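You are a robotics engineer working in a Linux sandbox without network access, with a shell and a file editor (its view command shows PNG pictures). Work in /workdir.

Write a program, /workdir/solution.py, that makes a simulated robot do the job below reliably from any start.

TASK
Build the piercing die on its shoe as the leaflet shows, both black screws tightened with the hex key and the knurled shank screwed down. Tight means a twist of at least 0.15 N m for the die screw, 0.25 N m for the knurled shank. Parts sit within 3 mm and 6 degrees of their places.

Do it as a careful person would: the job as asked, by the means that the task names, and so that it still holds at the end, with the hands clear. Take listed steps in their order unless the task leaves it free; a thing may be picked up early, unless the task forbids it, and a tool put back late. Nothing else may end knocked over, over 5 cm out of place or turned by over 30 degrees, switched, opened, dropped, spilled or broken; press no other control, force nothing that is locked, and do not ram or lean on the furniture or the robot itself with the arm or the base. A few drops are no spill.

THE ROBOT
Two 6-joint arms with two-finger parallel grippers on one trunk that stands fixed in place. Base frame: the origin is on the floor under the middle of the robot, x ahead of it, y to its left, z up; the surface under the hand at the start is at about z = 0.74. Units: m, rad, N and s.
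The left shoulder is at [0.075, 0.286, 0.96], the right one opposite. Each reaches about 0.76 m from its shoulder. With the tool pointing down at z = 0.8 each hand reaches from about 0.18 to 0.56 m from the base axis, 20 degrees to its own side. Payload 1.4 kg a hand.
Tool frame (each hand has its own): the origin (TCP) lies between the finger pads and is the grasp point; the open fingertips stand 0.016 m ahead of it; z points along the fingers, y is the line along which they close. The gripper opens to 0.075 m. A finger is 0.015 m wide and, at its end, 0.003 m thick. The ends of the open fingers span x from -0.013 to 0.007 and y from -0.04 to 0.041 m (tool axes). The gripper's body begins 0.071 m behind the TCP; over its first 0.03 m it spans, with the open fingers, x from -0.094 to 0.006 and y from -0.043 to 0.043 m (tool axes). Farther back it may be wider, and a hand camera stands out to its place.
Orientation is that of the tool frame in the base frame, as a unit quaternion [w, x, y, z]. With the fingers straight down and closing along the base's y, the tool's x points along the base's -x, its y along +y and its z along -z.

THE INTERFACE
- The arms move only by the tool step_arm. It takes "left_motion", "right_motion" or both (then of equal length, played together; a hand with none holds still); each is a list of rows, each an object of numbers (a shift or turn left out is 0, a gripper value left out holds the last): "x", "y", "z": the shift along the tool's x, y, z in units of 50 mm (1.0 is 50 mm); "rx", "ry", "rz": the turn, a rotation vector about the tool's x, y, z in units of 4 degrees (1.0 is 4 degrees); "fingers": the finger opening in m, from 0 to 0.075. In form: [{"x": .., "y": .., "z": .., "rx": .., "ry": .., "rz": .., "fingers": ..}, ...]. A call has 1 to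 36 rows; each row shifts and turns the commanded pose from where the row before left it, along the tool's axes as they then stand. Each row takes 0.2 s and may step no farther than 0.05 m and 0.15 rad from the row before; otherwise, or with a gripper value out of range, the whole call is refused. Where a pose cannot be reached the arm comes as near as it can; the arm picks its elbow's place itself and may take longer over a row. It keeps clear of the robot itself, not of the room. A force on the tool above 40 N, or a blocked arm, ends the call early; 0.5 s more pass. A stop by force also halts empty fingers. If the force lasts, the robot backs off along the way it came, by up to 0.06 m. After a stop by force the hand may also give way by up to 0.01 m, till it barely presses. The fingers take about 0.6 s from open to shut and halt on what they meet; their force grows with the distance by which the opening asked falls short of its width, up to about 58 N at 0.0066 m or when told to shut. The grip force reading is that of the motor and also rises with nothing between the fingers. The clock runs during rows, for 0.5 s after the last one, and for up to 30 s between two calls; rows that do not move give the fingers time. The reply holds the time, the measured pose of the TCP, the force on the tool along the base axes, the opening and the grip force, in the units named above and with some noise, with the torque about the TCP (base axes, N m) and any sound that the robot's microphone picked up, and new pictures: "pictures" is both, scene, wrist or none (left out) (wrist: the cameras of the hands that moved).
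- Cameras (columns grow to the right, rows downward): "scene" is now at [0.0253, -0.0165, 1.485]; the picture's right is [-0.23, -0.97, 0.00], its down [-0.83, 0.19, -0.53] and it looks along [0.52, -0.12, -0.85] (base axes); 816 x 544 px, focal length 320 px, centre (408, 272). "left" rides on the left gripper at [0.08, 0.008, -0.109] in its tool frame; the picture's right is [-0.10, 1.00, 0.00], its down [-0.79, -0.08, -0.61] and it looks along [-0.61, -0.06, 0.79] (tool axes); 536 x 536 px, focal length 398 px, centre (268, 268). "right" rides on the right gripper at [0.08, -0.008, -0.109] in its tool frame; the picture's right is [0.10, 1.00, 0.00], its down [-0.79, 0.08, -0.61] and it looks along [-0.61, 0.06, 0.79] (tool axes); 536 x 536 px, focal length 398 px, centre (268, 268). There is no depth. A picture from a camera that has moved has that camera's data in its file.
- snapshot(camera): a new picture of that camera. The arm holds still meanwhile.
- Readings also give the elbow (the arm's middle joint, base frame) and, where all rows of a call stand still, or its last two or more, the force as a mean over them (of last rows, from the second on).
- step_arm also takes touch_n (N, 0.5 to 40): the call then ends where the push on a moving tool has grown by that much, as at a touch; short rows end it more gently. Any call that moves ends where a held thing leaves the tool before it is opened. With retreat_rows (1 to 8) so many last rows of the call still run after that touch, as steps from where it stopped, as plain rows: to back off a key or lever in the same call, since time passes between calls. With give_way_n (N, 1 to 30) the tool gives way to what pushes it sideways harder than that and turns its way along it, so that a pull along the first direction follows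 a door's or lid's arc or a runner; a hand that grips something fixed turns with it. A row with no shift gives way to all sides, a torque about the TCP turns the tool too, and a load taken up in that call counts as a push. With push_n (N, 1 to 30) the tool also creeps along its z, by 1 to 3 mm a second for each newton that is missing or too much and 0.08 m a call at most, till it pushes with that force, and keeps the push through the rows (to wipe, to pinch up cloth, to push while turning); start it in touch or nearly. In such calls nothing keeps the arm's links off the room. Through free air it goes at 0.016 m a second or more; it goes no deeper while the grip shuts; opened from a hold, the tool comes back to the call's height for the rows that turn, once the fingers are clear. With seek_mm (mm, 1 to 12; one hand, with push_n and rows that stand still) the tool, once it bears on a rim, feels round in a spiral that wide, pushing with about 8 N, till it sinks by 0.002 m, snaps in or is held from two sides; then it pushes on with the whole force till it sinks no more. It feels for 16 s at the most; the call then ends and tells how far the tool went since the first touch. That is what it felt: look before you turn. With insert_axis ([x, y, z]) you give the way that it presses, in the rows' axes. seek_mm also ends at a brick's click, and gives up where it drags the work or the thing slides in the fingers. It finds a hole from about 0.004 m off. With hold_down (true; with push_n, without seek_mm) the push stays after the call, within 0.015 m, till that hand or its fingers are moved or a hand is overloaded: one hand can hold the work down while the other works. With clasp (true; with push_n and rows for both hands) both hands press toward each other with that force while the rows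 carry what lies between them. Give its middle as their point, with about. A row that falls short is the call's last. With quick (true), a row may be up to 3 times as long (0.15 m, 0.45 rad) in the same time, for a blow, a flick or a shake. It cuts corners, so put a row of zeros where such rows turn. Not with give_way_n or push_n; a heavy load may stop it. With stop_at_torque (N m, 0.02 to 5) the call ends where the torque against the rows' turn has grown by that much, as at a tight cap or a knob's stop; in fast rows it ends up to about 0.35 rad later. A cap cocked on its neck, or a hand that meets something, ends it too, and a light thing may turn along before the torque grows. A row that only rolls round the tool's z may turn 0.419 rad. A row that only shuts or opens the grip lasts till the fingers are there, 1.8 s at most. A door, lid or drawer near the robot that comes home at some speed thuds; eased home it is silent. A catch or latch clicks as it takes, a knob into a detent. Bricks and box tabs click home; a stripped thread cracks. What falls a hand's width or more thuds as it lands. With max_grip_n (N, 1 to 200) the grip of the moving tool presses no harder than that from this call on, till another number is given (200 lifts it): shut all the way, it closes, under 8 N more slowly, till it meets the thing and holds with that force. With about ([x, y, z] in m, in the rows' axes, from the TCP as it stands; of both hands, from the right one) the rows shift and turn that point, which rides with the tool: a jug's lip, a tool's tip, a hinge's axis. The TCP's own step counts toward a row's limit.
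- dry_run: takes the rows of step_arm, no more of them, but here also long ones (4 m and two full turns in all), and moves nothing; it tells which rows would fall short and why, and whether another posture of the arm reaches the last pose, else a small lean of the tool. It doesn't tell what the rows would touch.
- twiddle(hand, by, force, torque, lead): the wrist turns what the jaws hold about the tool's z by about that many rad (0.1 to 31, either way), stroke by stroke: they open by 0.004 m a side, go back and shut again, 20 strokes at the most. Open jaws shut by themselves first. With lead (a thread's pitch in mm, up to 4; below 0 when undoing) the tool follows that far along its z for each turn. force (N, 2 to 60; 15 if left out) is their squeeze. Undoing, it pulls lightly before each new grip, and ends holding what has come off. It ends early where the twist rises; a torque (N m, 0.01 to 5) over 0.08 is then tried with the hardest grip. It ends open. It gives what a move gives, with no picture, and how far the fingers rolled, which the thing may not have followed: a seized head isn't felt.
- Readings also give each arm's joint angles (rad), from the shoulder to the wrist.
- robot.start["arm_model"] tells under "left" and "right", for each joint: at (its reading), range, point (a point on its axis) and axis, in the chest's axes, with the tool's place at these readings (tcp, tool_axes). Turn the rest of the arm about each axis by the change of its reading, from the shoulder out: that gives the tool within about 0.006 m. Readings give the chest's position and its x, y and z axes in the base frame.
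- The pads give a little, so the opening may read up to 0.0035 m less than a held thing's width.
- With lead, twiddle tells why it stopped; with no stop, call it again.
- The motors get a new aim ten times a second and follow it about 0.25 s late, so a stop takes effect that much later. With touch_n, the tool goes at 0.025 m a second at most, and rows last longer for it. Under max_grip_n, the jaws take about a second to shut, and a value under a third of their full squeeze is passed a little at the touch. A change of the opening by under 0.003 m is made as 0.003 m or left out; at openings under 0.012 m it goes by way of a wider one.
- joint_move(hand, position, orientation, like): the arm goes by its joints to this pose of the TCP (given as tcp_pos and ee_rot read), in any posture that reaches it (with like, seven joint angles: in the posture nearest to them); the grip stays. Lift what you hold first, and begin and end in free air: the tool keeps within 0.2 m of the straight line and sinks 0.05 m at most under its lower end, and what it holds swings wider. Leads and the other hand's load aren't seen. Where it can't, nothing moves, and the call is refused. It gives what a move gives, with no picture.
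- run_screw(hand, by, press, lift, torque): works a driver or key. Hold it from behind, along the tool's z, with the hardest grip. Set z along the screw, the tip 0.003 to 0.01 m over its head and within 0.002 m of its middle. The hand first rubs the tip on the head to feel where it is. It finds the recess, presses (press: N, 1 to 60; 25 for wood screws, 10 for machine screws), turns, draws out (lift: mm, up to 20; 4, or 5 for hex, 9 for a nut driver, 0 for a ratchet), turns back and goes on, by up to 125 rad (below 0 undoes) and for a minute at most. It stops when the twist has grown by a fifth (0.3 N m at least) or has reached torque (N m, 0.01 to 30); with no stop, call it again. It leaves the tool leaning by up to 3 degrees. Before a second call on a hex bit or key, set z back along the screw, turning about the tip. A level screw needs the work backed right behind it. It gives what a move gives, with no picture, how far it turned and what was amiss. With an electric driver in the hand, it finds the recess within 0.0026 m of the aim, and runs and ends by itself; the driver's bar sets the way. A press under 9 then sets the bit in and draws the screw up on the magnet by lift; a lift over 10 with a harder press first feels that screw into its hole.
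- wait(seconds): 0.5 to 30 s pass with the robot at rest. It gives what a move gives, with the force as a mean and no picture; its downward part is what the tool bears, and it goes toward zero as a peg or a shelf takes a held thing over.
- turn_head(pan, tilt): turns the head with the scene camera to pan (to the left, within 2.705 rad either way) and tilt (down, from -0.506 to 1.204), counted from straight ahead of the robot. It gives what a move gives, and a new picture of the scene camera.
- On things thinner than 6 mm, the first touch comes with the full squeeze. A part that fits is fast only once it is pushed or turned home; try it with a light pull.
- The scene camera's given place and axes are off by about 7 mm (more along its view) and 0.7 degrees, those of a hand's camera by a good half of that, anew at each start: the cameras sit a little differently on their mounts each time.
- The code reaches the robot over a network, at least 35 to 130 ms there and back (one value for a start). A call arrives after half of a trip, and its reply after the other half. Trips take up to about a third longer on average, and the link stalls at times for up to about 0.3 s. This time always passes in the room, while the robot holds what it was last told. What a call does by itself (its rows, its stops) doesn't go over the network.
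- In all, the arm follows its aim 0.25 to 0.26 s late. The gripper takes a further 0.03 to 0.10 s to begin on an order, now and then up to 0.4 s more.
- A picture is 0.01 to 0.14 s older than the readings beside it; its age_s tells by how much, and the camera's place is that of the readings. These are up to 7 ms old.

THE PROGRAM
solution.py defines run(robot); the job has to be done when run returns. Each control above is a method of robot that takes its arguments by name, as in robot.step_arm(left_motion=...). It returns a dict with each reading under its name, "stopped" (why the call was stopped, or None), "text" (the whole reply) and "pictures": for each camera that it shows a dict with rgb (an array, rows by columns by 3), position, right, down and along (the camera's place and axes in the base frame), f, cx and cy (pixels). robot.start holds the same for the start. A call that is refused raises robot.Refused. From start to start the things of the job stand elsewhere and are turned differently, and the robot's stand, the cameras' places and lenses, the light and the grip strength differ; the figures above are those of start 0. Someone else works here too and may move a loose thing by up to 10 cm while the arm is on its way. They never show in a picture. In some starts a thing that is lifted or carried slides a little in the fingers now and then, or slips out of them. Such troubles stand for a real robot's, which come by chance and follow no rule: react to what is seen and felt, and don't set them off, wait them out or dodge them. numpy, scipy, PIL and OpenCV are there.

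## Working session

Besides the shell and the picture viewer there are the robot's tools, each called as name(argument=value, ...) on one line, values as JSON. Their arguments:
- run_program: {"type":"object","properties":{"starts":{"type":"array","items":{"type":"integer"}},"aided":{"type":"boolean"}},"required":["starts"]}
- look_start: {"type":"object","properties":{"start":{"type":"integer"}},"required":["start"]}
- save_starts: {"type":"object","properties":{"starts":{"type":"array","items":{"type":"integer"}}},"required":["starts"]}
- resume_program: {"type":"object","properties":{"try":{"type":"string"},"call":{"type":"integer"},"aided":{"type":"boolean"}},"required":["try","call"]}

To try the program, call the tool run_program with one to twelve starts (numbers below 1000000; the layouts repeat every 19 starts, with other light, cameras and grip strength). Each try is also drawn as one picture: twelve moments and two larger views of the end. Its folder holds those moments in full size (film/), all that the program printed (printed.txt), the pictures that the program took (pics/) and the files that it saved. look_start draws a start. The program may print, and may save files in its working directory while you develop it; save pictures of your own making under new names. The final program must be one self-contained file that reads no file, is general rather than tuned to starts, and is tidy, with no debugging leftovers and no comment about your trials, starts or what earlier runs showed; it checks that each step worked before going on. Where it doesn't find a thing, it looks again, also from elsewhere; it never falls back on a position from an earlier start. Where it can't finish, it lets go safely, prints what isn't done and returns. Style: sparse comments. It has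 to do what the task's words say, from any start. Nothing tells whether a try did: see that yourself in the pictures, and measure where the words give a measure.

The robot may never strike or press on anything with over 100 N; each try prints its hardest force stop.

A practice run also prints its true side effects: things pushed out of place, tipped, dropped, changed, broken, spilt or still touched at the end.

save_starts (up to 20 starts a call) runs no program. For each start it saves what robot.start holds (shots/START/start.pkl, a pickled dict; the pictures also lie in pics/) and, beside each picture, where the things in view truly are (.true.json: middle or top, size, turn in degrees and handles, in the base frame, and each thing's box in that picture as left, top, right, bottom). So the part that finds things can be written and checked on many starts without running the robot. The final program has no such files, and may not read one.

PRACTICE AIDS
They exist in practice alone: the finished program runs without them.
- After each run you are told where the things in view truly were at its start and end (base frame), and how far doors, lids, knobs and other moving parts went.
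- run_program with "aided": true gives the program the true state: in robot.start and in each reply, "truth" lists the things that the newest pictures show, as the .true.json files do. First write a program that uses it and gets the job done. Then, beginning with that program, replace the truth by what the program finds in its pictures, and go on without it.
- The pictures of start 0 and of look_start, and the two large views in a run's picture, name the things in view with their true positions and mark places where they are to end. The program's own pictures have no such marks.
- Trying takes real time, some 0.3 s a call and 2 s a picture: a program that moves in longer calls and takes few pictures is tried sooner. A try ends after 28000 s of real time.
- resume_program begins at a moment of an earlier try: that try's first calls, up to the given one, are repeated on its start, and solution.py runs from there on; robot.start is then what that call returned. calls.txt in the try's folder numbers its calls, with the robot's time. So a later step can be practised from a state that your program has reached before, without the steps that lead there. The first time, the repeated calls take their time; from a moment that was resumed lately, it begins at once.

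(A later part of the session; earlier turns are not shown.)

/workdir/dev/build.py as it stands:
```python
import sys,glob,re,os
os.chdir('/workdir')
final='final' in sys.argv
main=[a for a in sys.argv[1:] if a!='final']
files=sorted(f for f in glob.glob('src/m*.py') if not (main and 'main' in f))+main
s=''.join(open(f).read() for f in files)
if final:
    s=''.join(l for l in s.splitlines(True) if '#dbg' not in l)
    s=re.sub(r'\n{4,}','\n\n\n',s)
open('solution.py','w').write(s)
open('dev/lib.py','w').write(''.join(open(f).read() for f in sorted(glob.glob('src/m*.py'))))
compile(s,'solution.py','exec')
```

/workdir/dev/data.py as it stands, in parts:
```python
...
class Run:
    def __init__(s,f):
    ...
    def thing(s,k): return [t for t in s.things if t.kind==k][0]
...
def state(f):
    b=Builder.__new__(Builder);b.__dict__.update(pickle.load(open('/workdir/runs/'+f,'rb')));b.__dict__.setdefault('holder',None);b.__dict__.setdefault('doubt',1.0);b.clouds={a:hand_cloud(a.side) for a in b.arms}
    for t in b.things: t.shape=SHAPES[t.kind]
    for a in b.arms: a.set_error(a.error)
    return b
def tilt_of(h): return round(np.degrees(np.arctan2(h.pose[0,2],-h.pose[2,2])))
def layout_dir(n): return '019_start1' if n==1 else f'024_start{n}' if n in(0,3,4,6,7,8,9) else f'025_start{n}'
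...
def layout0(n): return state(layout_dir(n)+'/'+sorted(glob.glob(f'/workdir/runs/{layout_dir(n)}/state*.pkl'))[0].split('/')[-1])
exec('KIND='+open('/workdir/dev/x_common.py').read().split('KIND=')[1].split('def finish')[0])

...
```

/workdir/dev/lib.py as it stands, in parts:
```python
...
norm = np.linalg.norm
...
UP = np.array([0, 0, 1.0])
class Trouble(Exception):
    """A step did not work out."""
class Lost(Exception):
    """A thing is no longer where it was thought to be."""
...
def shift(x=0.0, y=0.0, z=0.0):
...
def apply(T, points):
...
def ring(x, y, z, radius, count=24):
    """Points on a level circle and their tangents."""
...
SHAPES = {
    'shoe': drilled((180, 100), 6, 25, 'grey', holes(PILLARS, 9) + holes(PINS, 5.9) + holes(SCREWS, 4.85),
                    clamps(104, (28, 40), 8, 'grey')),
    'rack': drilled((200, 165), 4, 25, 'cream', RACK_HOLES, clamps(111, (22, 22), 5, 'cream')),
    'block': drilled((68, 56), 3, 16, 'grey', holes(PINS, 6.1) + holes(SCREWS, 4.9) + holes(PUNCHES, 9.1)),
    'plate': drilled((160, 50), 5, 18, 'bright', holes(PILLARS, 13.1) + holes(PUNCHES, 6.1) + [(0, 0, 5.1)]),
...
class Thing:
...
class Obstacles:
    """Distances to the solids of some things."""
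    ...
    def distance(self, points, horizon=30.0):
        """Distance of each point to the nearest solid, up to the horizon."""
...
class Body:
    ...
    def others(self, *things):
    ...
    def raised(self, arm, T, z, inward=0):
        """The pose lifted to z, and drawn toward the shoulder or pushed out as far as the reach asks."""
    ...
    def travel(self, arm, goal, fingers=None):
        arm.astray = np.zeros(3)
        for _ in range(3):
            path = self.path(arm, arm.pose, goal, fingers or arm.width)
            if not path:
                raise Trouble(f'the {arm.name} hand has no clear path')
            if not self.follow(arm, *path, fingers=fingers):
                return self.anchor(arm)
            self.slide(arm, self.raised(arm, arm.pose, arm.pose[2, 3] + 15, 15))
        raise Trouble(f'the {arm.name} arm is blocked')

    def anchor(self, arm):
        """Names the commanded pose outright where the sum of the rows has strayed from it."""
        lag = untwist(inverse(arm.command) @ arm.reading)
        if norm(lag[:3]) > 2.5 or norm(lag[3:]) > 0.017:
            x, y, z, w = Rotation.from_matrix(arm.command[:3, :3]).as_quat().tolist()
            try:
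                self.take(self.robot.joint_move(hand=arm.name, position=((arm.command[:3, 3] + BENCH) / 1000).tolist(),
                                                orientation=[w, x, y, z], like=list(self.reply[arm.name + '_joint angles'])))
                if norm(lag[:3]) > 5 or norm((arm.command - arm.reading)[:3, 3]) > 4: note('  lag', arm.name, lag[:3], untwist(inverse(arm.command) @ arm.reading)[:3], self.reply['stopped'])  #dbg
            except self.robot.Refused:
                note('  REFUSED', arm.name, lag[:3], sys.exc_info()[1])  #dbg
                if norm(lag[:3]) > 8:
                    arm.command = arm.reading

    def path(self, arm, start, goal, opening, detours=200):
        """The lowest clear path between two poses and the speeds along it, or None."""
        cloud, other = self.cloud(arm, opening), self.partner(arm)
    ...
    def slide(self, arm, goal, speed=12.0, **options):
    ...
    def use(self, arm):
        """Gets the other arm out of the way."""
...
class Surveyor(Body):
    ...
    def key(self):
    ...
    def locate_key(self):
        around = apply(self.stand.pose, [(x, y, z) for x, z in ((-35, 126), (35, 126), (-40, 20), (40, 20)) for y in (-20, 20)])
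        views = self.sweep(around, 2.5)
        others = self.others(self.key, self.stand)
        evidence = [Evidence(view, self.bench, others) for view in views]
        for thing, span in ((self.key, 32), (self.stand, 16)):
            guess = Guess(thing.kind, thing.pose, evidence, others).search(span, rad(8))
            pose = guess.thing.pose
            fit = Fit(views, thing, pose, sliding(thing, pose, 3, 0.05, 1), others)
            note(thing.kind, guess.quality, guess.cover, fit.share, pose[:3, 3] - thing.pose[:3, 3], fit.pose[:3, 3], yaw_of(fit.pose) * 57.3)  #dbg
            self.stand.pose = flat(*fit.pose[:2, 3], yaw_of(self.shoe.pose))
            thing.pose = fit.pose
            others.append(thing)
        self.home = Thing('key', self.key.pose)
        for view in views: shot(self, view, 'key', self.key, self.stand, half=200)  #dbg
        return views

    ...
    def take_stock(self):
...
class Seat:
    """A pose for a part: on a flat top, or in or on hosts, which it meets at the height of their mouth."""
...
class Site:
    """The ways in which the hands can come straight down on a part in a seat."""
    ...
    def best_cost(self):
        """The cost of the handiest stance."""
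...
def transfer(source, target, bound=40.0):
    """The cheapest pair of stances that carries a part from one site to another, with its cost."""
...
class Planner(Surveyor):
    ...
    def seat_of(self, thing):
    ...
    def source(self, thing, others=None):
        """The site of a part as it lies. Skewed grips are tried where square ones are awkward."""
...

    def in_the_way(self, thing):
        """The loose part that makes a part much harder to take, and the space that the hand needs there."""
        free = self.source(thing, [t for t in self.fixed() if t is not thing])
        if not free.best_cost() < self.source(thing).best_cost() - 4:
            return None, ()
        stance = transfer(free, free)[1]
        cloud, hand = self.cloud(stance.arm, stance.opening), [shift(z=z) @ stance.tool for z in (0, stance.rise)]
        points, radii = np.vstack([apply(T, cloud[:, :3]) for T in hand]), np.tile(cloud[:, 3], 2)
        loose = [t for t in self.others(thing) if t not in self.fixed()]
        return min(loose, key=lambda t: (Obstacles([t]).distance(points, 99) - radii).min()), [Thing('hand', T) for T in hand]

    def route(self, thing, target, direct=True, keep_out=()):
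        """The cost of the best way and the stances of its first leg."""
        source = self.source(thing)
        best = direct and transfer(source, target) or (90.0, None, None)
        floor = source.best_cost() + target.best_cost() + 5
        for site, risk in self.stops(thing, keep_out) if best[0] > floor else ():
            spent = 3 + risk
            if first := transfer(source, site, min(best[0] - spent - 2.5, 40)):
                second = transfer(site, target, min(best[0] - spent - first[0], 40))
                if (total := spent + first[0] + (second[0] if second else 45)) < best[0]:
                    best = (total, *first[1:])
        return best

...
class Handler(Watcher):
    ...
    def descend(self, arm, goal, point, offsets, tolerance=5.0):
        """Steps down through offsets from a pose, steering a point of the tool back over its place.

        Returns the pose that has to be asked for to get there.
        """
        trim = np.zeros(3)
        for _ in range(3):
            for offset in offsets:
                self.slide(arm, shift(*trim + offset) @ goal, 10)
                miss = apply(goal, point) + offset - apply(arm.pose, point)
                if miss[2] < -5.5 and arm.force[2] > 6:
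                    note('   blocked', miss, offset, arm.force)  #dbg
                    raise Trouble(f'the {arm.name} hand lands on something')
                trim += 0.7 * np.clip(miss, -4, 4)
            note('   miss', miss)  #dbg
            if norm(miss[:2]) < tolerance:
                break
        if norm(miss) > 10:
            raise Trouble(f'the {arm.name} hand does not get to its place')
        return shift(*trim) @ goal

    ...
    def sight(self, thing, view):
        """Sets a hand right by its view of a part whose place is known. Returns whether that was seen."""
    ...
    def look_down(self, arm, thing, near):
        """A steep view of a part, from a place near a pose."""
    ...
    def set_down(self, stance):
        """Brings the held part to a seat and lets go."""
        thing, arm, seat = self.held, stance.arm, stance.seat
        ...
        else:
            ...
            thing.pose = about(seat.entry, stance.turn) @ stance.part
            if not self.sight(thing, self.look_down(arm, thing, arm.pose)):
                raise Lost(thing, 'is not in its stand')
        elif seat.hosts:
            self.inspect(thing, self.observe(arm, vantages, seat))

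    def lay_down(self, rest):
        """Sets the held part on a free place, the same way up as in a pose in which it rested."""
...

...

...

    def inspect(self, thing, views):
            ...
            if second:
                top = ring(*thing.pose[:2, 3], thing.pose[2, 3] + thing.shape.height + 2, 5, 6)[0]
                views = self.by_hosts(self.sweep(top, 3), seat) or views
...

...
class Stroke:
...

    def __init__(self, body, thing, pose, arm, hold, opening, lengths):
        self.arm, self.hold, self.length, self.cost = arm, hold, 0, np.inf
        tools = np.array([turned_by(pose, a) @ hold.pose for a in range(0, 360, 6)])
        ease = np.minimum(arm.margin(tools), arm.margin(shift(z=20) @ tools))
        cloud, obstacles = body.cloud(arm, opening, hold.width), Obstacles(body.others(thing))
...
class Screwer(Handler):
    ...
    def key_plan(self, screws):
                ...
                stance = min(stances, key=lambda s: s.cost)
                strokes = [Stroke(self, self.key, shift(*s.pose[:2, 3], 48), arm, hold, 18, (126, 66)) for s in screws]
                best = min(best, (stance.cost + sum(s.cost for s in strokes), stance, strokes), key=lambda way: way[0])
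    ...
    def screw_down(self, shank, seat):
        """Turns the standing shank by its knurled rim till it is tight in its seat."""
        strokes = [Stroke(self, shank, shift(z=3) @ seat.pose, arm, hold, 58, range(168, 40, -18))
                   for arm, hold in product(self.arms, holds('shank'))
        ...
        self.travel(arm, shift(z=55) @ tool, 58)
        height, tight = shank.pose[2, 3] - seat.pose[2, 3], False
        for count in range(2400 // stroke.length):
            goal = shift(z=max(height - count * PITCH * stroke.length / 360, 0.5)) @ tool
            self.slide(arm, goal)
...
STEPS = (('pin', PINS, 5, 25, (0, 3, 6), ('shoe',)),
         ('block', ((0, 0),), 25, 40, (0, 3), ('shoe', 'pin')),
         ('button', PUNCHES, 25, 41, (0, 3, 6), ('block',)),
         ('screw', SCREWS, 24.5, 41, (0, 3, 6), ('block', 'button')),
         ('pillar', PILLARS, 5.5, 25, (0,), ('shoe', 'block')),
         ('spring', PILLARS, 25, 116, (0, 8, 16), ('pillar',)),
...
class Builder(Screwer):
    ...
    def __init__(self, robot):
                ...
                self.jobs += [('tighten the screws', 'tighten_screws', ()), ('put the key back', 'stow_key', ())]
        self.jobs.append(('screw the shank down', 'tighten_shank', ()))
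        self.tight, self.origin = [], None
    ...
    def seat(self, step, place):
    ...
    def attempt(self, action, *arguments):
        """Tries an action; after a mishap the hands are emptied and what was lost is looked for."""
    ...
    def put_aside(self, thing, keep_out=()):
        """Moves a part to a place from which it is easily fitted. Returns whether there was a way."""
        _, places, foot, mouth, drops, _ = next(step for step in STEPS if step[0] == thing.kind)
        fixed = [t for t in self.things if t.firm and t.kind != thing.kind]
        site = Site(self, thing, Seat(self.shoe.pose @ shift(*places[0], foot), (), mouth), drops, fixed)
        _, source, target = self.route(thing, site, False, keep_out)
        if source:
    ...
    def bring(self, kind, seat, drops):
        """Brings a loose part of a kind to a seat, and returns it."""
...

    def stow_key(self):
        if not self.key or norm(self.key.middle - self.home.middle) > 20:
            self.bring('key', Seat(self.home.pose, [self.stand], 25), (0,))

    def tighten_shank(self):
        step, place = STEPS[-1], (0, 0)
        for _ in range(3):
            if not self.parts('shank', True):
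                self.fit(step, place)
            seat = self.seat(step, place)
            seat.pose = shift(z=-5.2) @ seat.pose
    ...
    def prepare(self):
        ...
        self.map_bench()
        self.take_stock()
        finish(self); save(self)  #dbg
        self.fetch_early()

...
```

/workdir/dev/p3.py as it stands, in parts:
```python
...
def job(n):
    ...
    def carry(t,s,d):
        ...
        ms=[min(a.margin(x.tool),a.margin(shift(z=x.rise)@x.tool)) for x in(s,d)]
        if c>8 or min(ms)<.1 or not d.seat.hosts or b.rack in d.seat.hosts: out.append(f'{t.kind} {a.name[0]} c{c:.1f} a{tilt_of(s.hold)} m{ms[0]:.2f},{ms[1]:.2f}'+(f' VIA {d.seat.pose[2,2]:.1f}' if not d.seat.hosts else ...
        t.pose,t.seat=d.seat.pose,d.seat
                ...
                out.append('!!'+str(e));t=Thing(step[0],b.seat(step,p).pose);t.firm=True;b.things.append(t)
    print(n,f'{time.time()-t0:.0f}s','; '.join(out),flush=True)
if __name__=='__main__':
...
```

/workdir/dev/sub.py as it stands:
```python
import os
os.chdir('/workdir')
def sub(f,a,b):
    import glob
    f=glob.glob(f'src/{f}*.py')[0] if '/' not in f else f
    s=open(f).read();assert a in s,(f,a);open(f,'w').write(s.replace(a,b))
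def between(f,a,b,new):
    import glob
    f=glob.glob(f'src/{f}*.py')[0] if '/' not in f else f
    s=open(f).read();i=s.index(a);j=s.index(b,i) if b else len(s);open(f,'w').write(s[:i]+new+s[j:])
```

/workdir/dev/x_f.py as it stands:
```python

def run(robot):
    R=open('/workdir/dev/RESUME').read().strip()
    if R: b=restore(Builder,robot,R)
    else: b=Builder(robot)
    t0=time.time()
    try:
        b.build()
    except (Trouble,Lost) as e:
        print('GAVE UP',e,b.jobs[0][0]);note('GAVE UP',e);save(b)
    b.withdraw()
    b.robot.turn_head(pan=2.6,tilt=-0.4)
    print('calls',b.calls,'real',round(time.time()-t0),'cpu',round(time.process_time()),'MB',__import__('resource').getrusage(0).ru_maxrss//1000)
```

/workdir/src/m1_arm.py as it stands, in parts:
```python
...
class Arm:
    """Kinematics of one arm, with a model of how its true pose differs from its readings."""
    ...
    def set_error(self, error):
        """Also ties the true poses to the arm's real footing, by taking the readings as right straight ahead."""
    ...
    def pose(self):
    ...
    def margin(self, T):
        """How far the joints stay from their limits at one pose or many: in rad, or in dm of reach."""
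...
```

View /workdir/v/a.png

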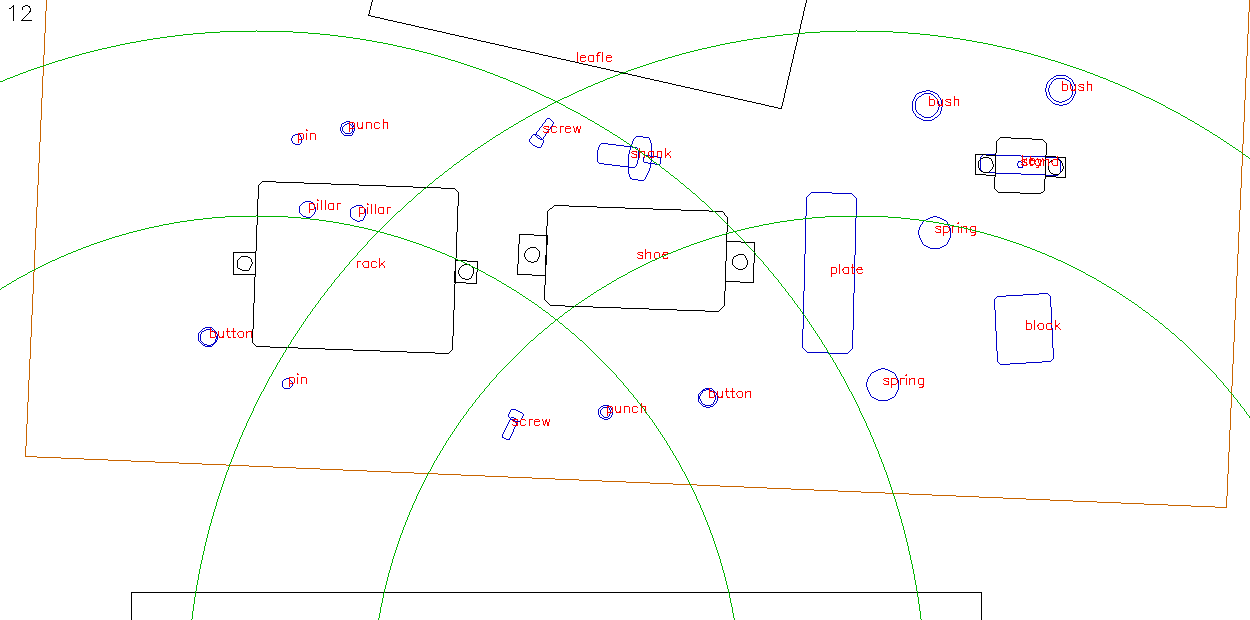

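```bash
cd /workdir && cat src/m3_things.py src/m4d_parts.py
```

```text
# ---------------------------------------------------------------- things

COLOURS = ['steel', 'polished', 'black', 'brass', 'bronze', 'blue', 'grey', 'bright', 'hole', 'cream', 'red']


def ring(x, y, z, radius, count=24):
    """Points on a level circle and their tangents."""
    a = np.arange(count) * 2 * np.pi / count
    return np.c_[x + radius * np.cos(a), y + radius * np.sin(a), z + 0 * a], np.c_[-np.sin(a), np.cos(a), 0 * a]


def polygon(corners, step):
    """Points along a closed polygon and their tangents."""
    sides = np.roll(corners, -1, 0) - corners
    ends = np.r_[0, np.cumsum(norm(sides, axis=1))]
    count = max(int(ends[-1] / step), 8)
    at = (np.arange(count) + 0.5) * ends[-1] / count
    i = np.searchsorted(ends, at) - 1
    tangents = unit(sides[i])
    return corners[i] + tangents * (at - ends[i])[:, None], tangents


class Solid:
    """An upright cylinder (one size) or slab with cut corners (two sizes), from z0 to z1."""

    def __init__(self, z0, z1, size, colour, corner=0.0, chamfer=0.6, at=np.eye(4), sides=24):
        self.round = np.isscalar(size)
        self.half = np.r_[np.ones(2) * size, z1 - z0] / 2
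        self.pose = at @ shift(z=(z0 + z1) / 2)
        self.colour, self.corner, self.chamfer, self.sides = colour, corner, chamfer, sides
        h = self.half[2]
        self.vertices = np.vstack([self.section(z, inset) for z, inset in
                                   ((-h, chamfer), (chamfer - h, 0), (h - chamfer, 0), (h, chamfer))])

    def section(self, z, inset=0.0):
        a, b = self.half[:2] - inset
        if self.round:
            return apply(self.pose, ring(0, 0, z, a, self.sides)[0])
        c = max(self.corner, 0.1)
        half = np.array([(a, b - c), (a - c, b), (c - a, b), (-a, b - c)])
        return apply(self.pose, np.c_[np.vstack([half, -half]), np.full(8, z)])

    def surface(self, step):
        """Points on the solid, and their normals times the area that each stands for."""
        a, b, h = self.half
        levels = max(round(2 * h / step), 2)
        points, normals = [], []
        for z in ((np.arange(levels) + 0.5) / levels * 2 - 1) * h:
            around, tangents = polygon(self.section(z), step)
            points.append(around)
            normals.append(np.cross(tangents, self.pose[:3, 2]) * norm(np.diff(around, axis=0), axis=1).max() * 2 * h / levels)
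        fine = min(step * 0.7, a / 2.6)
        x, y = np.meshgrid(*(np.arange(0.5 - round(w / fine), round(w / fine)) * w / round(w / fine) for w in (a, b)))
        inside = np.hypot(x, y) < a if self.round else abs(x) + abs(y) < a + b - self.corner
        for s in (-1, 1):
            points.append(apply(self.pose, np.c_[x[inside], y[inside], np.full(inside.sum(), s * h)]))
            normals.append(np.tile(s * self.pose[:3, 2] * 4 * a * b / x.size, (inside.sum(), 1)))
        return np.vstack(points), np.vstack(normals)


class Shape:
    """Solids, and the mouths (x, y, z, radius) of the holes in their top faces."""

    def __init__(self, solids, holes=()):
        self.solids, self.holes = solids, np.reshape(holes, (-1, 4))
        self.vertices = np.vstack([s.vertices for s in solids])
        self.height = self.vertices[:, 2].max()
        self.radius = norm(self.vertices[:, :2], axis=1).max()
        self.round = all(s.round for s in solids)
        self.skin = np.vstack([polygon(s.section(z), 8 + self.radius / 10)[0] for s in solids
                               for z in np.linspace(-s.half[2], s.half[2], 2 + int(s.half[2] / 8))])
        faces = [s.surface(1.6 + (self.radius + self.height / 4) / 14) for s in solids]
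        self.points, self.normals = (np.vstack(column) for column in zip(*faces))
        self.colours = np.repeat([COLOURS.index(s.colour) for s in solids], [len(f[0]) for f in faces])
        for x, y, z, radius in self.holes:
            mouth = (norm(self.points[:, :2] - (x, y), axis=1) < radius) & (self.normals[:, 2] != 0)
            self.colours[mouth] = COLOURS.index('hole')


def turned(*steps, bore=0):
    """A round part from its (length, diameter, colour) steps, foot first."""
    levels = np.cumsum([0] + [step[0] for step in steps])
    solids = [Solid(z0, z1, d, colour) for z0, z1, (_, d, colour) in zip(levels, levels[1:], steps)]
    return Shape(solids, [(0, 0, levels[-1], bore / 2)] if bore else ())


def drilled(size, corner, height, colour, holes, extras=()):
    return Shape([Solid(0, height, size, colour, corner, 0.3), *extras], [(x, y, height, r) for x, y, r in holes])


def clamps(x, size, height, colour):
    return [solid for s in (-1, 1) for solid in (Solid(0, height, size, colour, at=shift(s * x)),
                                                 Solid(height, height + 7, 15, colour, at=shift(s * x)))]


PINS, SCREWS = ((-23, 18), (23, -18)), ((23, 18), (-23, -18))
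PILLARS, PUNCHES = ((-58, 0), (58, 0)), ((-12.5, 0), (12.5, 0))
RACK_HOLES = ((-75, 55, 8.4), (-25, 55, 8.4), (25, 55, 5.4), (75, 55, 5.4), (-75, 0, 5.4), (-25, 0, 5.4),
              (25, 0, 4), (75, 0, 4), (-50, -55, 4.4), (0, -55, 8.4), (50, -55, 8.4))
LEAN = shift(z=4) @ rot_y(np.pi / 6)


def holes(places, radius):
    return [(x, y, radius) for x, y in places]


SHAPES = {
    'shoe': drilled((180, 100), 6, 25, 'grey', holes(PILLARS, 9) + holes(PINS, 5.9) + holes(SCREWS, 4.85),
                    clamps(104, (28, 40), 8, 'grey')),
    'rack': drilled((200, 165), 4, 25, 'cream', RACK_HOLES, clamps(111, (22, 22), 5, 'cream')),
    'block': drilled((68, 56), 3, 16, 'grey', holes(PINS, 6.1) + holes(SCREWS, 4.9) + holes(PUNCHES, 9.1)),
    'plate': drilled((160, 50), 5, 18, 'bright', holes(PILLARS, 13.1) + holes(PUNCHES, 6.1) + [(0, 0, 5.1)]),
    'pin': turned((35, 10, 'steel')),
    'button': turned((16, 16, 'brass'), (9, 19, 'brass'), bore=10.5),
    'screw': turned((21, 8, 'black'), (8, 13, 'black')),
    'pillar': turned((110, 16, 'polished')),
    'spring': turned((50, 32, 'blue'), bore=18),
    'bush': turned((18, 24, 'bronze'), (9, 30, 'bronze'), bore=17),
    'punch': turned((37, 10, 'steel'), (10, 14, 'black')),
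    'shank': turned((16, 7, 'black'), (10, 44, 'black'), (37, 20, 'steel')),
    'stand': drilled((50, 55), 4, 25, 'cream', [(0, 0, 4.4)], clamps(35, (20, 20), 4, 'cream')),
    'key': Shape([Solid(0, 100, 6.75, 'black', sides=6), Solid(100, 118, (80, 18), 'red', 3, 2.5)]),
    'leaflet': Shape([Solid(0, 300, (150, 423), 'cream', at=LEAN @ shift(74)), Solid(0, 4, (300, 423), 'cream', at=shift(149))]),
    'card': Shape([Solid(-1, 0, (297, 420), 'cream', chamfer=0)]),
    'die': Shape([Solid(25, 116, (160, 50), 'grey')]),
    'hand': Shape([Solid(-85, -45, (104, 96), 'black', at=shift(-44)), Solid(-215, -85, 80, 'black', at=shift(-44)),
                   Solid(-130, -98, (110, 50), 'black', at=shift(50))]),
    'trunk': Shape([Solid(45, 116, (260, 850), 'grey', at=shift(38)), Solid(110, 800, 110, 'grey'),
                    *[Solid(110, 260, 120, 'grey', at=shift(60, y)) for y in (-300, 300)]]),
}


PARTS = {'pin': 2, 'block': 1, 'button': 2, 'screw': 2, 'pillar': 2, 'spring': 2, 'plate': 1, 'bush': 2, 'punch': 2,
         'shank': 1, 'key': 1}
REVERSIBLE = ('pin', 'pillar', 'spring')
# How far from upright a part comes to rest on a flat top, in degrees.
RESTS = {'pin': (0, 90), 'block': (0,), 'button': (0, 85, 180), 'screw': (81, 180), 'pillar': (90,),
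         'spring': (0, 90), 'plate': (0,), 'bush': (0, 81, 180), 'punch': (0, 87), 'shank': (108,), 'key': (90,)}


def resting(kind, tilt):
    """Pose of a part that rests at the origin."""
    T = (rot_x if kind == 'key' else rot_y)(rad(tilt)) @ shift(z=-SHAPES[kind].height / 2)
    return shift(z=-apply(T, SHAPES[kind].vertices)[:, 2].min()) @ T


class Thing:
    seat = None

    def __init__(self, kind, pose):
        self.kind, self.shape, self.pose = kind, SHAPES[kind], pose
        self.firm = kind not in PARTS

    @property
    def middle(self):
        return apply(self.pose, UP * self.shape.height / 2)

    @property
    def top(self):
        """Height of the level face on which a part may lie, or None."""
        if self.firm and self.kind in ('shoe', 'rack', 'block', 'plate'):
            return self.pose[2, 3] + self.shape.holes[0, 2]


def whole_hand(arm):
    """A hand with its fingers, as a thing that may be in the way of a view."""
    hand, fingers = Thing('hand', arm.pose), []
    for z, side in product(range(16, -56, -6), (-1, 1)):
        low, thick = (np.interp(5 - z, -FINGER[:, 0], FINGER[:, i]) for i in (1, 2))
        fingers.append(Solid(z - 8, z + 2, (11 - low, thick + 3), 'black',
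                             at=shift((7 + low) / 2, side * (arm.width + thick + 1) / 2)))
    hand.shape = Shape(hand.shape.solids + fingers)
    return hand


class Obstacles:
    """Distances to the solids of some things."""

    def __init__(self, things):
        solids = [(t.pose @ s.pose, s) for t in things for s in t.shape.solids]
        self.back = np.array([inverse(T)[:3] for T, _ in solids]).reshape(-1, 3, 4)
        self.half = np.array([s.half for _, s in solids]).reshape(-1, 3, 1)
        self.round = np.array([s.round for _, s in solids], bool)

    def each(self, points, chosen=slice(None)):
        back, half, is_round = self.back[chosen], self.half[chosen], self.round[chosen]
        local = abs(back[:, :, :3] @ points.T + back[:, :, 3:])
        local[is_round, 0] = np.hypot(local[is_round, 0], local[is_round, 1])
        local[is_round, 1] = 0
        local -= half
        return np.where(local.max(1) > 0, np.sqrt((np.maximum(local, 0) ** 2).sum(1)), local.max(1))

    def distance(self, points, horizon=30.0):
        """Distance of each point to the nearest solid, up to the horizon."""
        centre = points.mean(0)
        near = self.each(centre[None])[:, 0] < norm(points - centre, axis=1).max() + horizon
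        return self.each(points, near).min(0, initial=horizon)

    def hidden(self, points, eye):
        """Which points lie behind a solid, seen from the eye."""
        start = self.back[:, :, :3] @ points.T + self.back[:, :, 3:]
        ray = self.back[:, :, :3] @ unit(eye - points).T
        ray[abs(ray) < 1e-9] = 1e-9
        half = self.half - 0.9
        a, b = (-half - start) / ray, (half - start) / ray
        enter, leave = np.minimum(a, b), np.maximum(a, b)
        s, r = start[self.round, :2], ray[self.round, :2]
        square = (r * r).sum(1)
        nearest = -(s * r).sum(1) / square
        room = nearest ** 2 - ((s * s).sum(1) - half[self.round, 0] ** 2) / square
        chord = np.where(room > 0, np.sqrt(abs(room)), -1)
        enter[self.round, 0], leave[self.round, 0] = nearest - chord, nearest + chord
        return (np.maximum(enter.max(1), 0) < np.minimum(leave.min(1), norm(eye - points, axis=1))).any(0)


# ---------------------------------------------------------------- recognising parts

# Tones relative to the wood, as mixtures of (weight, mean, spread). Each colour has two looks: where it
# mirrors the room and where it mirrors the bench.
BACKGROUND = [(0.8, (0, 0, 0), (0.08, 0.05, 0.025)), (0.2, (-0.2, 0, 0), (0.2, 0.08, 0.04))]
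LOOKS = {
    'steel': ([(1, (0.1, -0.55, -0.05), (0.4, 0.25, 0.07))], [(1, (-0.2, 0.0, 0), (0.17, 0.1, 0.04))]),
    'polished': ([(1, (0.1, -0.55, -0.05), (0.4, 0.25, 0.07))],
                 [(0.4, (-0.2, 0, 0), (0.17, 0.1, 0.04)), (0.6, (0.05, -0.35, 0), (0.17, 0.13, 0.04))]),
    'black': ([(1, (-0.9, -0.6, -0.05), (0.45, 0.2, 0.08))], [(1, (-1.3, -0.3, 0), (0.4, 0.25, 0.08))]),
    'brass': ([(1, (-0.3, 0.7, 0.3), (0.45, 0.35, 0.14))], [(1, (-0.7, 1.1, 0.35), (0.3, 0.4, 0.15))]),
    'bronze': ([(1, (-0.3, 0.6, 0.02), (0.45, 0.35, 0.11))], [(1, (-0.8, 1.2, 0.08), (0.3, 0.45, 0.18))]),
    'blue': ([(1, (-0.4, -1.7, 0), (0.6, 0.4, 0.15))], [(1, (-0.9, -1.6, 0), (0.6, 0.4, 0.15))]),
    'grey': ([(1, (-0.1, -0.65, -0.03), (0.35, 0.13, 0.05))], [(1, (-0.7, -0.2, 0), (0.3, 0.2, 0.05))]),
    'bright': ([(1, (0.4, -0.6, -0.03), (0.3, 0.13, 0.05))], [(1, (-0.3, -0.1, 0), (0.25, 0.15, 0.05))]),
    'hole': ([(1, (-1, 0, 0), (0.7, 0.5, 0.15))],) * 2,
    'cream': ([(1, (0.4, -0.4, 0), (0.2, 0.1, 0.05))], [(1, (0, -0.3, 0), (0.25, 0.15, 0.05))]),
    'red': ([(1, (-0.5, 0.9, -0.7), (0.35, 0.4, 0.2))],) * 2,
}
TONE_LOW, TONE_STEP, TONE_BINS = np.array([-2.8, -3.0, -1.3]), np.array([0.08, 0.05, 0.03]), (52, 110, 75)


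def tone_index(tones):
    bins = np.clip((tones - TONE_LOW) / TONE_STEP + 0.5, 0, np.subtract(TONE_BINS, 1)).astype(np.int32)
    return (bins[..., 0] * TONE_BINS[1] + bins[..., 1]) * TONE_BINS[2] + bins[..., 2]


def likelihood_table(mixture, floor):
    table = np.full(TONE_BINS, floor)
    for weight, mean, spread in mixture:
        a, b, c = (np.exp(-0.5 * ((low + step * np.arange(n) - m) / s) ** 2) / s / 2.507
                   for low, step, n, m, s in zip(TONE_LOW, TONE_STEP, TONE_BINS, mean, spread))
        table += weight * a[:, None, None] * b[:, None] * c
    return np.log(table).ravel().astype(np.float32)


EMPTY = likelihood_table(BACKGROUND, 0.03)
TABLES = np.array([likelihood_table(look, 0.02) for colour in COLOURS for look in LOOKS[colour]])
USUAL = np.array([np.exp(t) @ np.clip(t - EMPTY, -4, 4) / np.exp(t).sum() for t in TABLES]).clip(0.1)


class Evidence:
    """For each pixel of a view: how much likelier it shows a part's colour than the bare top behind it."""

    def __init__(self, view, bench, things):
        self.view = view
        tones = log_tones(view.image)
        labels = np.zeros(view.free.shape, np.uint8)
        x, y = np.meshgrid(*(np.arange(n, dtype=np.float32) for n in labels.shape[::-1]))
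        ground = view.on_plane(np.dstack([x, y]), 0)[..., :2]
        reach = np.hypot(ground[..., 0] - 60, abs(ground[..., 1]) - 300)
        sides = bench[[1, 3]] - bench[0]
        margins = (0.5 - abs((ground - bench[0]) @ np.linalg.inv(sides) - 0.5)) * norm(sides, axis=1)
        labels[(margins.min(-1) > 20) & (reach < 790)] = 1
        self.tops = {1: None}
        for number, thing in enumerate(sorted(things, key=lambda t: t.top or t.pose[2, 3] + t.shape.height), 2):
            for solid in thing.shape.solids:
                self.paint(labels, apply(thing.pose, solid.vertices), 0, 14 if thing.kind == 'trunk' else 3)
            if thing.top:
                slab = thing.shape.solids[0]
                self.paint(labels, apply(thing.pose, slab.section(slab.half[2], 4)), number, 0)
                for x, y, z, radius in thing.shape.holes:
                    self.paint(labels, apply(thing.pose, ring(x, y, z, radius + 1)[0]), 0, 2)
                self.tops[number] = thing
        labels *= view.free
        small, few = tones[2::4, 2::4], labels[2::4, 2::4]
        if (few == 1).sum() > 1500 or view.arm.wood is None:
            tone = wood_tone(small[few == 1])
            view.arm.wood = view.arm.wood if tone is None else tone
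        wood = self.local_tone(small, few == 1, view.arm.wood if view.arm.wood is not None else (4.8, 0.6, 0.05))
        behind = wood.copy()
        for number in np.unique(few[few > 1]):
            there = labels == number
            behind[there] = self.local_tone(small, few == number, np.median(small[few == number], 0))[there]
        self.index = tone_index(tones - wood)
        self.empty = EMPTY[tone_index(tones - behind)].astype(np.float16)
        self.labels, self.valid = labels, labels > 0

    def local_tone(self, small, chosen, usual):
        change = small - usual
        weight = (chosen & (abs(change) < (0.6, 0.25, 0.1)).all(-1)).astype(np.float32)
        mean = cv2.GaussianBlur(change * weight[..., None], (0, 0), 7) / (cv2.GaussianBlur(weight, (0, 0), 7)[..., None] + 0.02)
        return cv2.resize((mean + usual).astype(np.float32), self.view.free.shape[::-1])

    def paint(self, image, points, value, border):
        local = apply(inverse(self.view.pose), points)
        ahead, behind = local[local[:, 2] >= 20], local[local[:, 2] < 20]
        if len(ahead):
            cut = [a + (b - a) * (a[2] - 20) / (a[2] - b[2]) for a in ahead for b in behind]
            hull = cv2.convexHull(np.round(self.view.pixels(np.vstack([ahead, *cut]))).astype(np.int32))
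            cv2.fillConvexPoly(image, hull, value)
            if border:
                cv2.polylines(image, [hull], True, value, 2 * border)

    def odds(self, looks, rows, columns):
        return np.clip(TABLES[looks, self.index[rows, columns]] - self.empty[rows, columns], -4, 4) * self.valid[rows, columns]

    def over(self, support, look):
        """An image of the log odds where a support is behind, and of that mask."""
        mask = self.valid & np.isin(self.labels, [n for n, top in self.tops.items() if top is support])
        return np.dstack([self.odds(look, slice(None), slice(None)) * mask, mask]).astype(np.float32)

    def at(self, points, looks):
        """Log odds at points of the world, and whether they tell anything."""
        columns, rows = np.moveaxis(np.clip(self.view.project(points) + 0.5, 0, len(self.valid) - 1).astype(int), -1, 0)
        return self.odds(looks, rows, columns), self.valid[rows, columns]


def visible_surface(eye, thing, obstacles):
    """Points of a thing that face the eye, with their projected areas and looks."""
    points = apply(thing.pose, thing.shape.points)
    normals, to_eye = thing.shape.normals @ thing.pose[:3, :3].T, unit(eye - points)
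    area = (normals * to_eye).sum(1)
    mirrored = 2 * area * normals[:, 2] / (normals ** 2).sum(1) - to_eye[:, 2]
    seen = area > 0
    seen[seen] = ~obstacles.hidden(points[seen], eye)
    return points[seen], area[seen], 2 * thing.shape.colours[seen] + (mirrored[seen] < -0.1)


class Guess:
    """A thing at a pose, weighed against the evidence of some views."""

    def __init__(self, kind, pose, evidence, others, most=5):
        self.thing, self.others = Thing(kind, pose), others
        middle = self.thing.middle
        probes = apply(pose, self.thing.shape.points[::9])
        ranked = [(e.at(probes, 0)[1].mean() ** 2 / norm(e.view.pose[:3, 3] - middle), e) for e in evidence]
        self.evidence = [e for worth, e in sorted(ranked, key=lambda r: -r[0])[:most] if worth > 0]
        self.weigh()

    def weigh(self, moves=np.eye(4)[None], most=400):
        """Makes the best of some moves in the world."""
        obstacles = Obstacles([self.thing, *self.others])
        total, usual, cover = np.zeros((3, len(moves)))
        for e in self.evidence:
            points, area, looks = visible_surface(e.view.pose[:3, 3], self.thing, obstacles)
            stride = len(points) // most + 1
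            points, area, looks = points[::stride], area[::stride] * stride, looks[::stride]
            odds, valid = e.at(points @ moves[:, :3, :3].transpose(0, 2, 1) + moves[:, None, :3, 3], looks)
            total += odds @ area
            usual += valid @ (area * USUAL[looks])
            cover += valid @ (area * USUAL[looks]) / max(area @ USUAL[looks], 1)
        best = total.argmax()
        self.thing.pose = moves[best] @ self.thing.pose
        self.cover = cover[best]
        self.score, self.quality = total[best] / (cover[best] + 0.3), total[best] / (usual[best] + 30)
        return self

    def search(self, span, turn):
        """Slides and turns it on its support, from coarse to fine."""
        shape = self.thing.shape
        upright = shape.round and abs(self.thing.pose[2, 2]) > 0.99
        step, swivel = max(span / 4, 0.5), min(turn / 2, rad(20 if shape.round else 12))
        while step > 0.4:
            offsets = np.arange(-span, span + 0.01, step)
            yaws = [0] if upright or not turn else np.arange(-turn, turn + 1e-6, swivel)
            middle = self.thing.middle
            turns = np.array([about(middle, yaw) for yaw in yaws])
            moves = np.repeat(turns, len(offsets) ** 2, 0)
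            moves[:, :2, 3] += np.tile(list(product(offsets, offsets)), (len(turns), 1))
            self.weigh(moves, max(40, 15000 // len(moves)))
            span, step, turn, swivel = step, step / 2, turn and swivel, swivel / 2
        return self.weigh()

    def or_reversed(self):
        """The better of this guess and, for a lying part, the one with the ends swapped."""
        thing = self.thing
        if abs(thing.pose[2, 2]) > 0.9 or thing.kind in REVERSIBLE:
            return self
        pose = about(thing.middle, np.pi) @ thing.pose
        rival = Guess(thing.kind, pose, self.evidence, self.others, 8).search(thing.shape.height / 4, rad(20))
        return max(self, rival, key=lambda guess: guess.score)


def peaks(evidence, support, look, z, box, blur):
    """Places at height z inside a box (x0, y0, x1, y1) where the views agree on a look."""
    size = (int((box[2] - box[0]) / 2), int((box[3] - box[1]) / 2))
    total = np.zeros((*size[::-1], 2), np.float32)
    for e in evidence:
        T, view = inverse(e.view.pose) @ shift(box[0], box[1], z), e.view
        camera = np.array([[view.f, 0, view.centre[0]], [0, view.f, view.centre[1]], [0, 0, 1]])
        total += cv2.warpPerspective(e.over(support, look), camera @ T[:3, [0, 1, 3]] * (2, 2, 1), size,
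                                     flags=cv2.INTER_LINEAR | cv2.WARP_INVERSE_MAP)
    mean = cv2.GaussianBlur(total[..., 0] / (total[..., 1] + 1.2), (0, 0), blur / 2)
    reach = int(blur) * 2 + 5
    rows, columns = np.nonzero((mean == cv2.dilate(mean, np.ones((reach, reach)))) & (mean > 0.2))
    order = np.argsort(-mean[rows, columns])[:3 if support else 7]
    return np.c_[columns[order], rows[order]] * 2 + box[:2]


def guesses(kind, evidence, things, box, supports):
    """Likely poses of a kind of part: on a support (None is the bench), or in a hole of the rack."""
    shape, found = SHAPES[kind], []
    obstacles = Obstacles(things)
    for tilt, support in product(RESTS[kind], supports):
        thing = Thing(kind, shift(z=support.top if support else 0) @ resting(kind, tilt))
        points, area, looks = visible_surface(1000 * UP, thing, Obstacles([thing]))
        look = np.bincount(looks, area * USUAL[looks]).argmax()
        anchor = np.average(points[looks == look], 0, area[looks == look])
        blur = np.sqrt(area[looks == look].sum()) / 3.5
        for x, y in peaks(evidence, support, look, anchor[2], box, blur):
            span = 5 + blur / 2 + norm(anchor[:2])
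            guess = Guess(kind, shift(x, y) @ thing.pose, evidence, things, 4)
            guess = guess.search(span, np.pi if shape.round else np.pi / 2).or_reversed()
            borne = not support or Obstacles([support]).distance(np.r_[guess.thing.middle[:2], support.top][None])[0] < 3
            if borne and obstacles.distance(apply(guess.thing.pose, shape.skin)).min() > -4:
                found.append(guess)
    foot = shape.solids[0]
    for rack in (t for t in things if t.kind == ('stand' if kind == 'key' else 'rack') and foot.round):
        for x, y, z, radius in rack.shape.holes:
            pose = rack.pose @ shift(x, y, max(6, z - 2 * foot.half[2]))
            if foot.half[0] < radius and (pose[:2, 3] > box[:2]).all() and (pose[:2, 3] < box[2:]).all():
                guess = Guess(kind, pose, evidence, things, 4)
                if guess.quality > 0:
                    found.append(guess.search(max(radius - foot.half[0], 2), np.pi / 2))
    return [g for g in found if g.quality > 0.15]


def recognise(wanted, evidence, things, box, supports=(None,)):
    """The best explanation of the evidence by the wanted numbers of parts. Uses the evidence up."""
    left, found = dict(wanted), []
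    for group in (('key', 'plate', 'block', 'shank', 'spring', 'bush', 'button'), ('pillar', 'punch', 'screw', 'pin')):
        known = things + [g.thing for g in found]
        candidates = [Guess(kind, g.thing.pose, evidence, known, 8) for kind in group if left.get(kind)
                      for g in guesses(kind, evidence, known, box, supports)]
        while candidates := [g for g in candidates if left[g.thing.kind] and g.quality > 0.3 and g.cover > 0.6]:
            best = max(candidates, key=lambda g: g.score * g.quality * min(g.cover, 3))
            note('  part', best.thing.kind, best.thing.middle, round(np.degrees(np.arccos(best.thing.pose[2, 2]))), best.quality, round(best.score), best.cover)  #dbg
            found.append(best)
            left[best.thing.kind] -= 1
            floor = apply(best.thing.pose, best.thing.shape.vertices)[:, 2].min()
            for e, solid in product(evidence, best.thing.shape.solids):
                corners = apply(best.thing.pose, solid.vertices)
                shadow = np.c_[corners[:, :2], np.full(len(corners), floor)]
                e.paint(e.valid.view(np.uint8), np.vstack([corners, shadow]), 0, 3)
            taken = Obstacles([best.thing])
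            candidates = [g.weigh() if norm(g.thing.middle - best.thing.middle) < 150 else g for g in candidates
                          if taken.distance(apply(g.thing.pose, g.thing.shape.skin)).min() > -1.5 and g is not best]
    return found
```

```bash
cd /workdir && PYTHONPATH=dev python - <<'E'
from sub import *
sub('m5_',"""            self.slide(arm, self.raised(arm, arm.pose, arm.pose[2, 3] + 15, 15))
        raise""","""            self.slide(arm, self.raised(arm, arm.pose, arm.pose[2, 3] + 15, 15))
            self.anchor(arm)
        raise""")
sub('m5_',"""                if norm(lag[:3]) > 8:
                    arm.command = arm.reading
""","""                if norm(lag[:3]) > 8:
                    arm.command = arm.reading
        if norm((arm.command - arm.reading)[:3, 3]) > 18:
            raise Trouble(f'the {arm.name} hand does not get to its place')
""")
sub('m8_',"""                self.slide(arm, shift(*trim + offset) @ goal, 10)
                miss = apply(goal, point) + offset - apply(arm.pose, point)
                if miss[2] < -5.5 and arm.force[2] > 6:
""","""                stopped = self.slide(arm, shift(*trim + offset) @ goal, 10)
                miss = apply(goal, point) + offset - apply(arm.pose, point)
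                if stopped or miss[2] < -5.5 and arm.force[2] > 6:
""")
sub('m8_',"""            if not self.sight(thing, self.look_down(arm, thing, arm.pose)):
                raise Lost(thing, 'is not in its stand')
        elif""","""            self.check_key(arm)
        elif""")
sub('m8_',"""    def lay_down(self, rest):""","""    def check_key(self, arm):
        self.use(arm)
        if not self.sight(self.key, self.look_down(arm, self.key, arm.pose)):
            raise Lost(self.key, 'is not in its stand')

    def lay_down(self, rest):""")
sub('m8_',"top = ring(*thing.pose[:2, 3], thing.pose[2, 3] + thing.shape.height + 2, 5, 6)[0]","top = ring(*thing.pose[:2, 3], thing.pose[2, 3] + thing.shape.height + 2, 13, 6)[0]")
sub('m8b_',"def __init__(self, body, thing, pose, arm, hold, opening, lengths):","def __init__(self, body, thing, pose, arm, hold, opening, rise, lengths):")
sub('m8b_',"arm.margin(shift(z=20) @ tools))","arm.margin(shift(z=rise) @ tools))")
sub('m8b_',"arm, hold, 18, (126, 66))","arm, hold, 18, 20, (126, 66))")
sub('m8b_',"arm, hold, 58, range(168, 40, -18))","arm, hold, 58, 52, range(168, 40, -18))")
sub('m8b_',"""        height, tight = shank.pose[2, 3] - seat.pose[2, 3], False
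""","""        height, tight = shank.pose[2, 3] - seat.pose[2, 3], False
        self.descend(arm, shift(z=height) @ tool, (0, 0, 10), np.outer((30, 12, 3), UP))
""")
between('m7_',"    def in_the_way(self, thing):","    def route(",'''    def in_the_way(self, thing):
        """The loose part, or else the key, that makes a part much harder to take, and the space that the hand needs."""
        cost = self.source(thing).best_cost()
        for fixed, gain in ((self.fixed(), 4), ([t for t in self.things if t.firm], 9)):
            free = self.source(thing, [t for t in fixed if t is not thing])
            if free.best_cost() < cost - gain:
                stance = transfer(free, free)[1]
                cloud, hand = self.cloud(stance.arm, stance.opening), [shift(z=z) @ stance.tool for z in (0, stance.rise)]
                points, radii = np.vstack([apply(T, cloud[:, :3]) for T in hand]), np.tile(cloud[:, 3], 2)
                loose = [t for t in self.others(thing) if t not in fixed]
                blocker = min(loose, key=lambda t: (Obstacles([t]).distance(points, 99) - radii).min())
                return blocker, [Thing('hand', T) for T in hand]
        return None, ()

''')
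between('m9_build',"        _, places, foot, mouth, drops, _ = next(","        _, source, target = self.route(thing, site, False",'''        if thing is self.key:
            site = Site(self, thing, self.home)
        else:
            _, places, foot, mouth, drops, _ = next(step for step in STEPS if step[0] == thing.kind)
            fixed = [t for t in self.things if t.firm and t.kind != thing.kind]
            site = Site(self, thing, Seat(self.shoe.pose @ shift(*places[0], foot), (), mouth), drops, fixed)
''')
between('m9_build',"    def stow_key(self):","    def tighten_shank",'''    def stow_key(self):
        def stowed():
            return self.key and self.stand in self.seat_of(self.key).hosts

        if stowed():
            self.attempt(self.check_key, min(self.arms, key=lambda arm: norm(arm.base - self.key.middle)))
        if not stowed():
            self.bring('key', self.home, (0,))

''')
sub('m9_build',"self.jobs.append(('screw the shank down', 'tighten_shank', ()))","self.jobs += [('screw the shank down', 'tighten_shank', ()), ('leave the key in its stand', 'stow_key', ())]")
sub('m9_build',"""        self.take_stock()
""","""        self.take_stock()
        self.home = Seat(self.home, [self.stand], 25)
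""") if 0 else None
sub('m6_',"self.home = Thing('key', self.key.pose)","self.home = Seat(self.key.pose, [self.stand], 25)")
sub('dev/x_common.py',"    for t in b.things: t.shape=SHAPES[t.kind]\n","    for t in b.things: t.shape=SHAPES[t.kind]\n    b.home=Seat(b.home.pose,[b.stand],25)\n")
sub('dev/data.py',"    for a in b.arms: a.set_error(a.error)\n","    for a in b.arms: a.set_error(a.error)\n    b.home=Seat(b.home.pose,[b.stand],25)\n")
sub('dev/p3.py',"""    print(n,f'{time""","""    if b.stand not in b.seat_of(b.key).hosts: b.stow_key()
    print(n,f'{time""")
sub('dev/p3.py',"if c>8 or","if t.kind=='key' or c>8 or")
E
grep -n "home" src/*.py | cut -c1-170; python dev/build.py dev/x_common.py dev/x_f.py; cd dev; export OMP_NUM_THREADS=1 OPENBLAS_NUM_THREADS=1; timeout 560 python p3.py 12 10 11 7
```

```text
src/m6_survey.py:138:        self.home = Seat(self.key.pose, [self.stand], 25)
src/m8b_screw.py:62:                seat = Seat(turned_by(self.home.pose, end + skew), [self.stand], 25)
src/m9_build.py:77:            site = Site(self, thing, self.home)
src/m9_build.py:145:            self.bring('key', self.home, (0,))
12 85s screw l c5.6 a-40 m0.37,1.02 VIA 0.2; key r c8.7 a0 m0.53,0.66 VIA 0.0; shank r c5.4 a-136 m0.11,0.51 VIA -0.3; key r c8.7 a0 m0.66,0.53
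10 119s pin l c20.5 a-40 m0.52,0.63 VIA 1.0; screw l c11.5 a-40 m0.17,0.17; pillar l c1.8 a16 m0.41,0.71 RACK; screw l c11.9 a-80 m0.06,0.84 VIA 0.2; shank l c3.0 a-72 m0.34,0.98 VIA -0.3
11 91s pin r c13.2 a-72 m1.14,0.22 VIA 0.0; pin r c9.1 a-40 m1.04,0.40; screw l c3.3 a-72 m0.26,0.90 VIA 0.2
7 56s screw l c3.0 a88 m0.40,0.54 VIA 0.2
```

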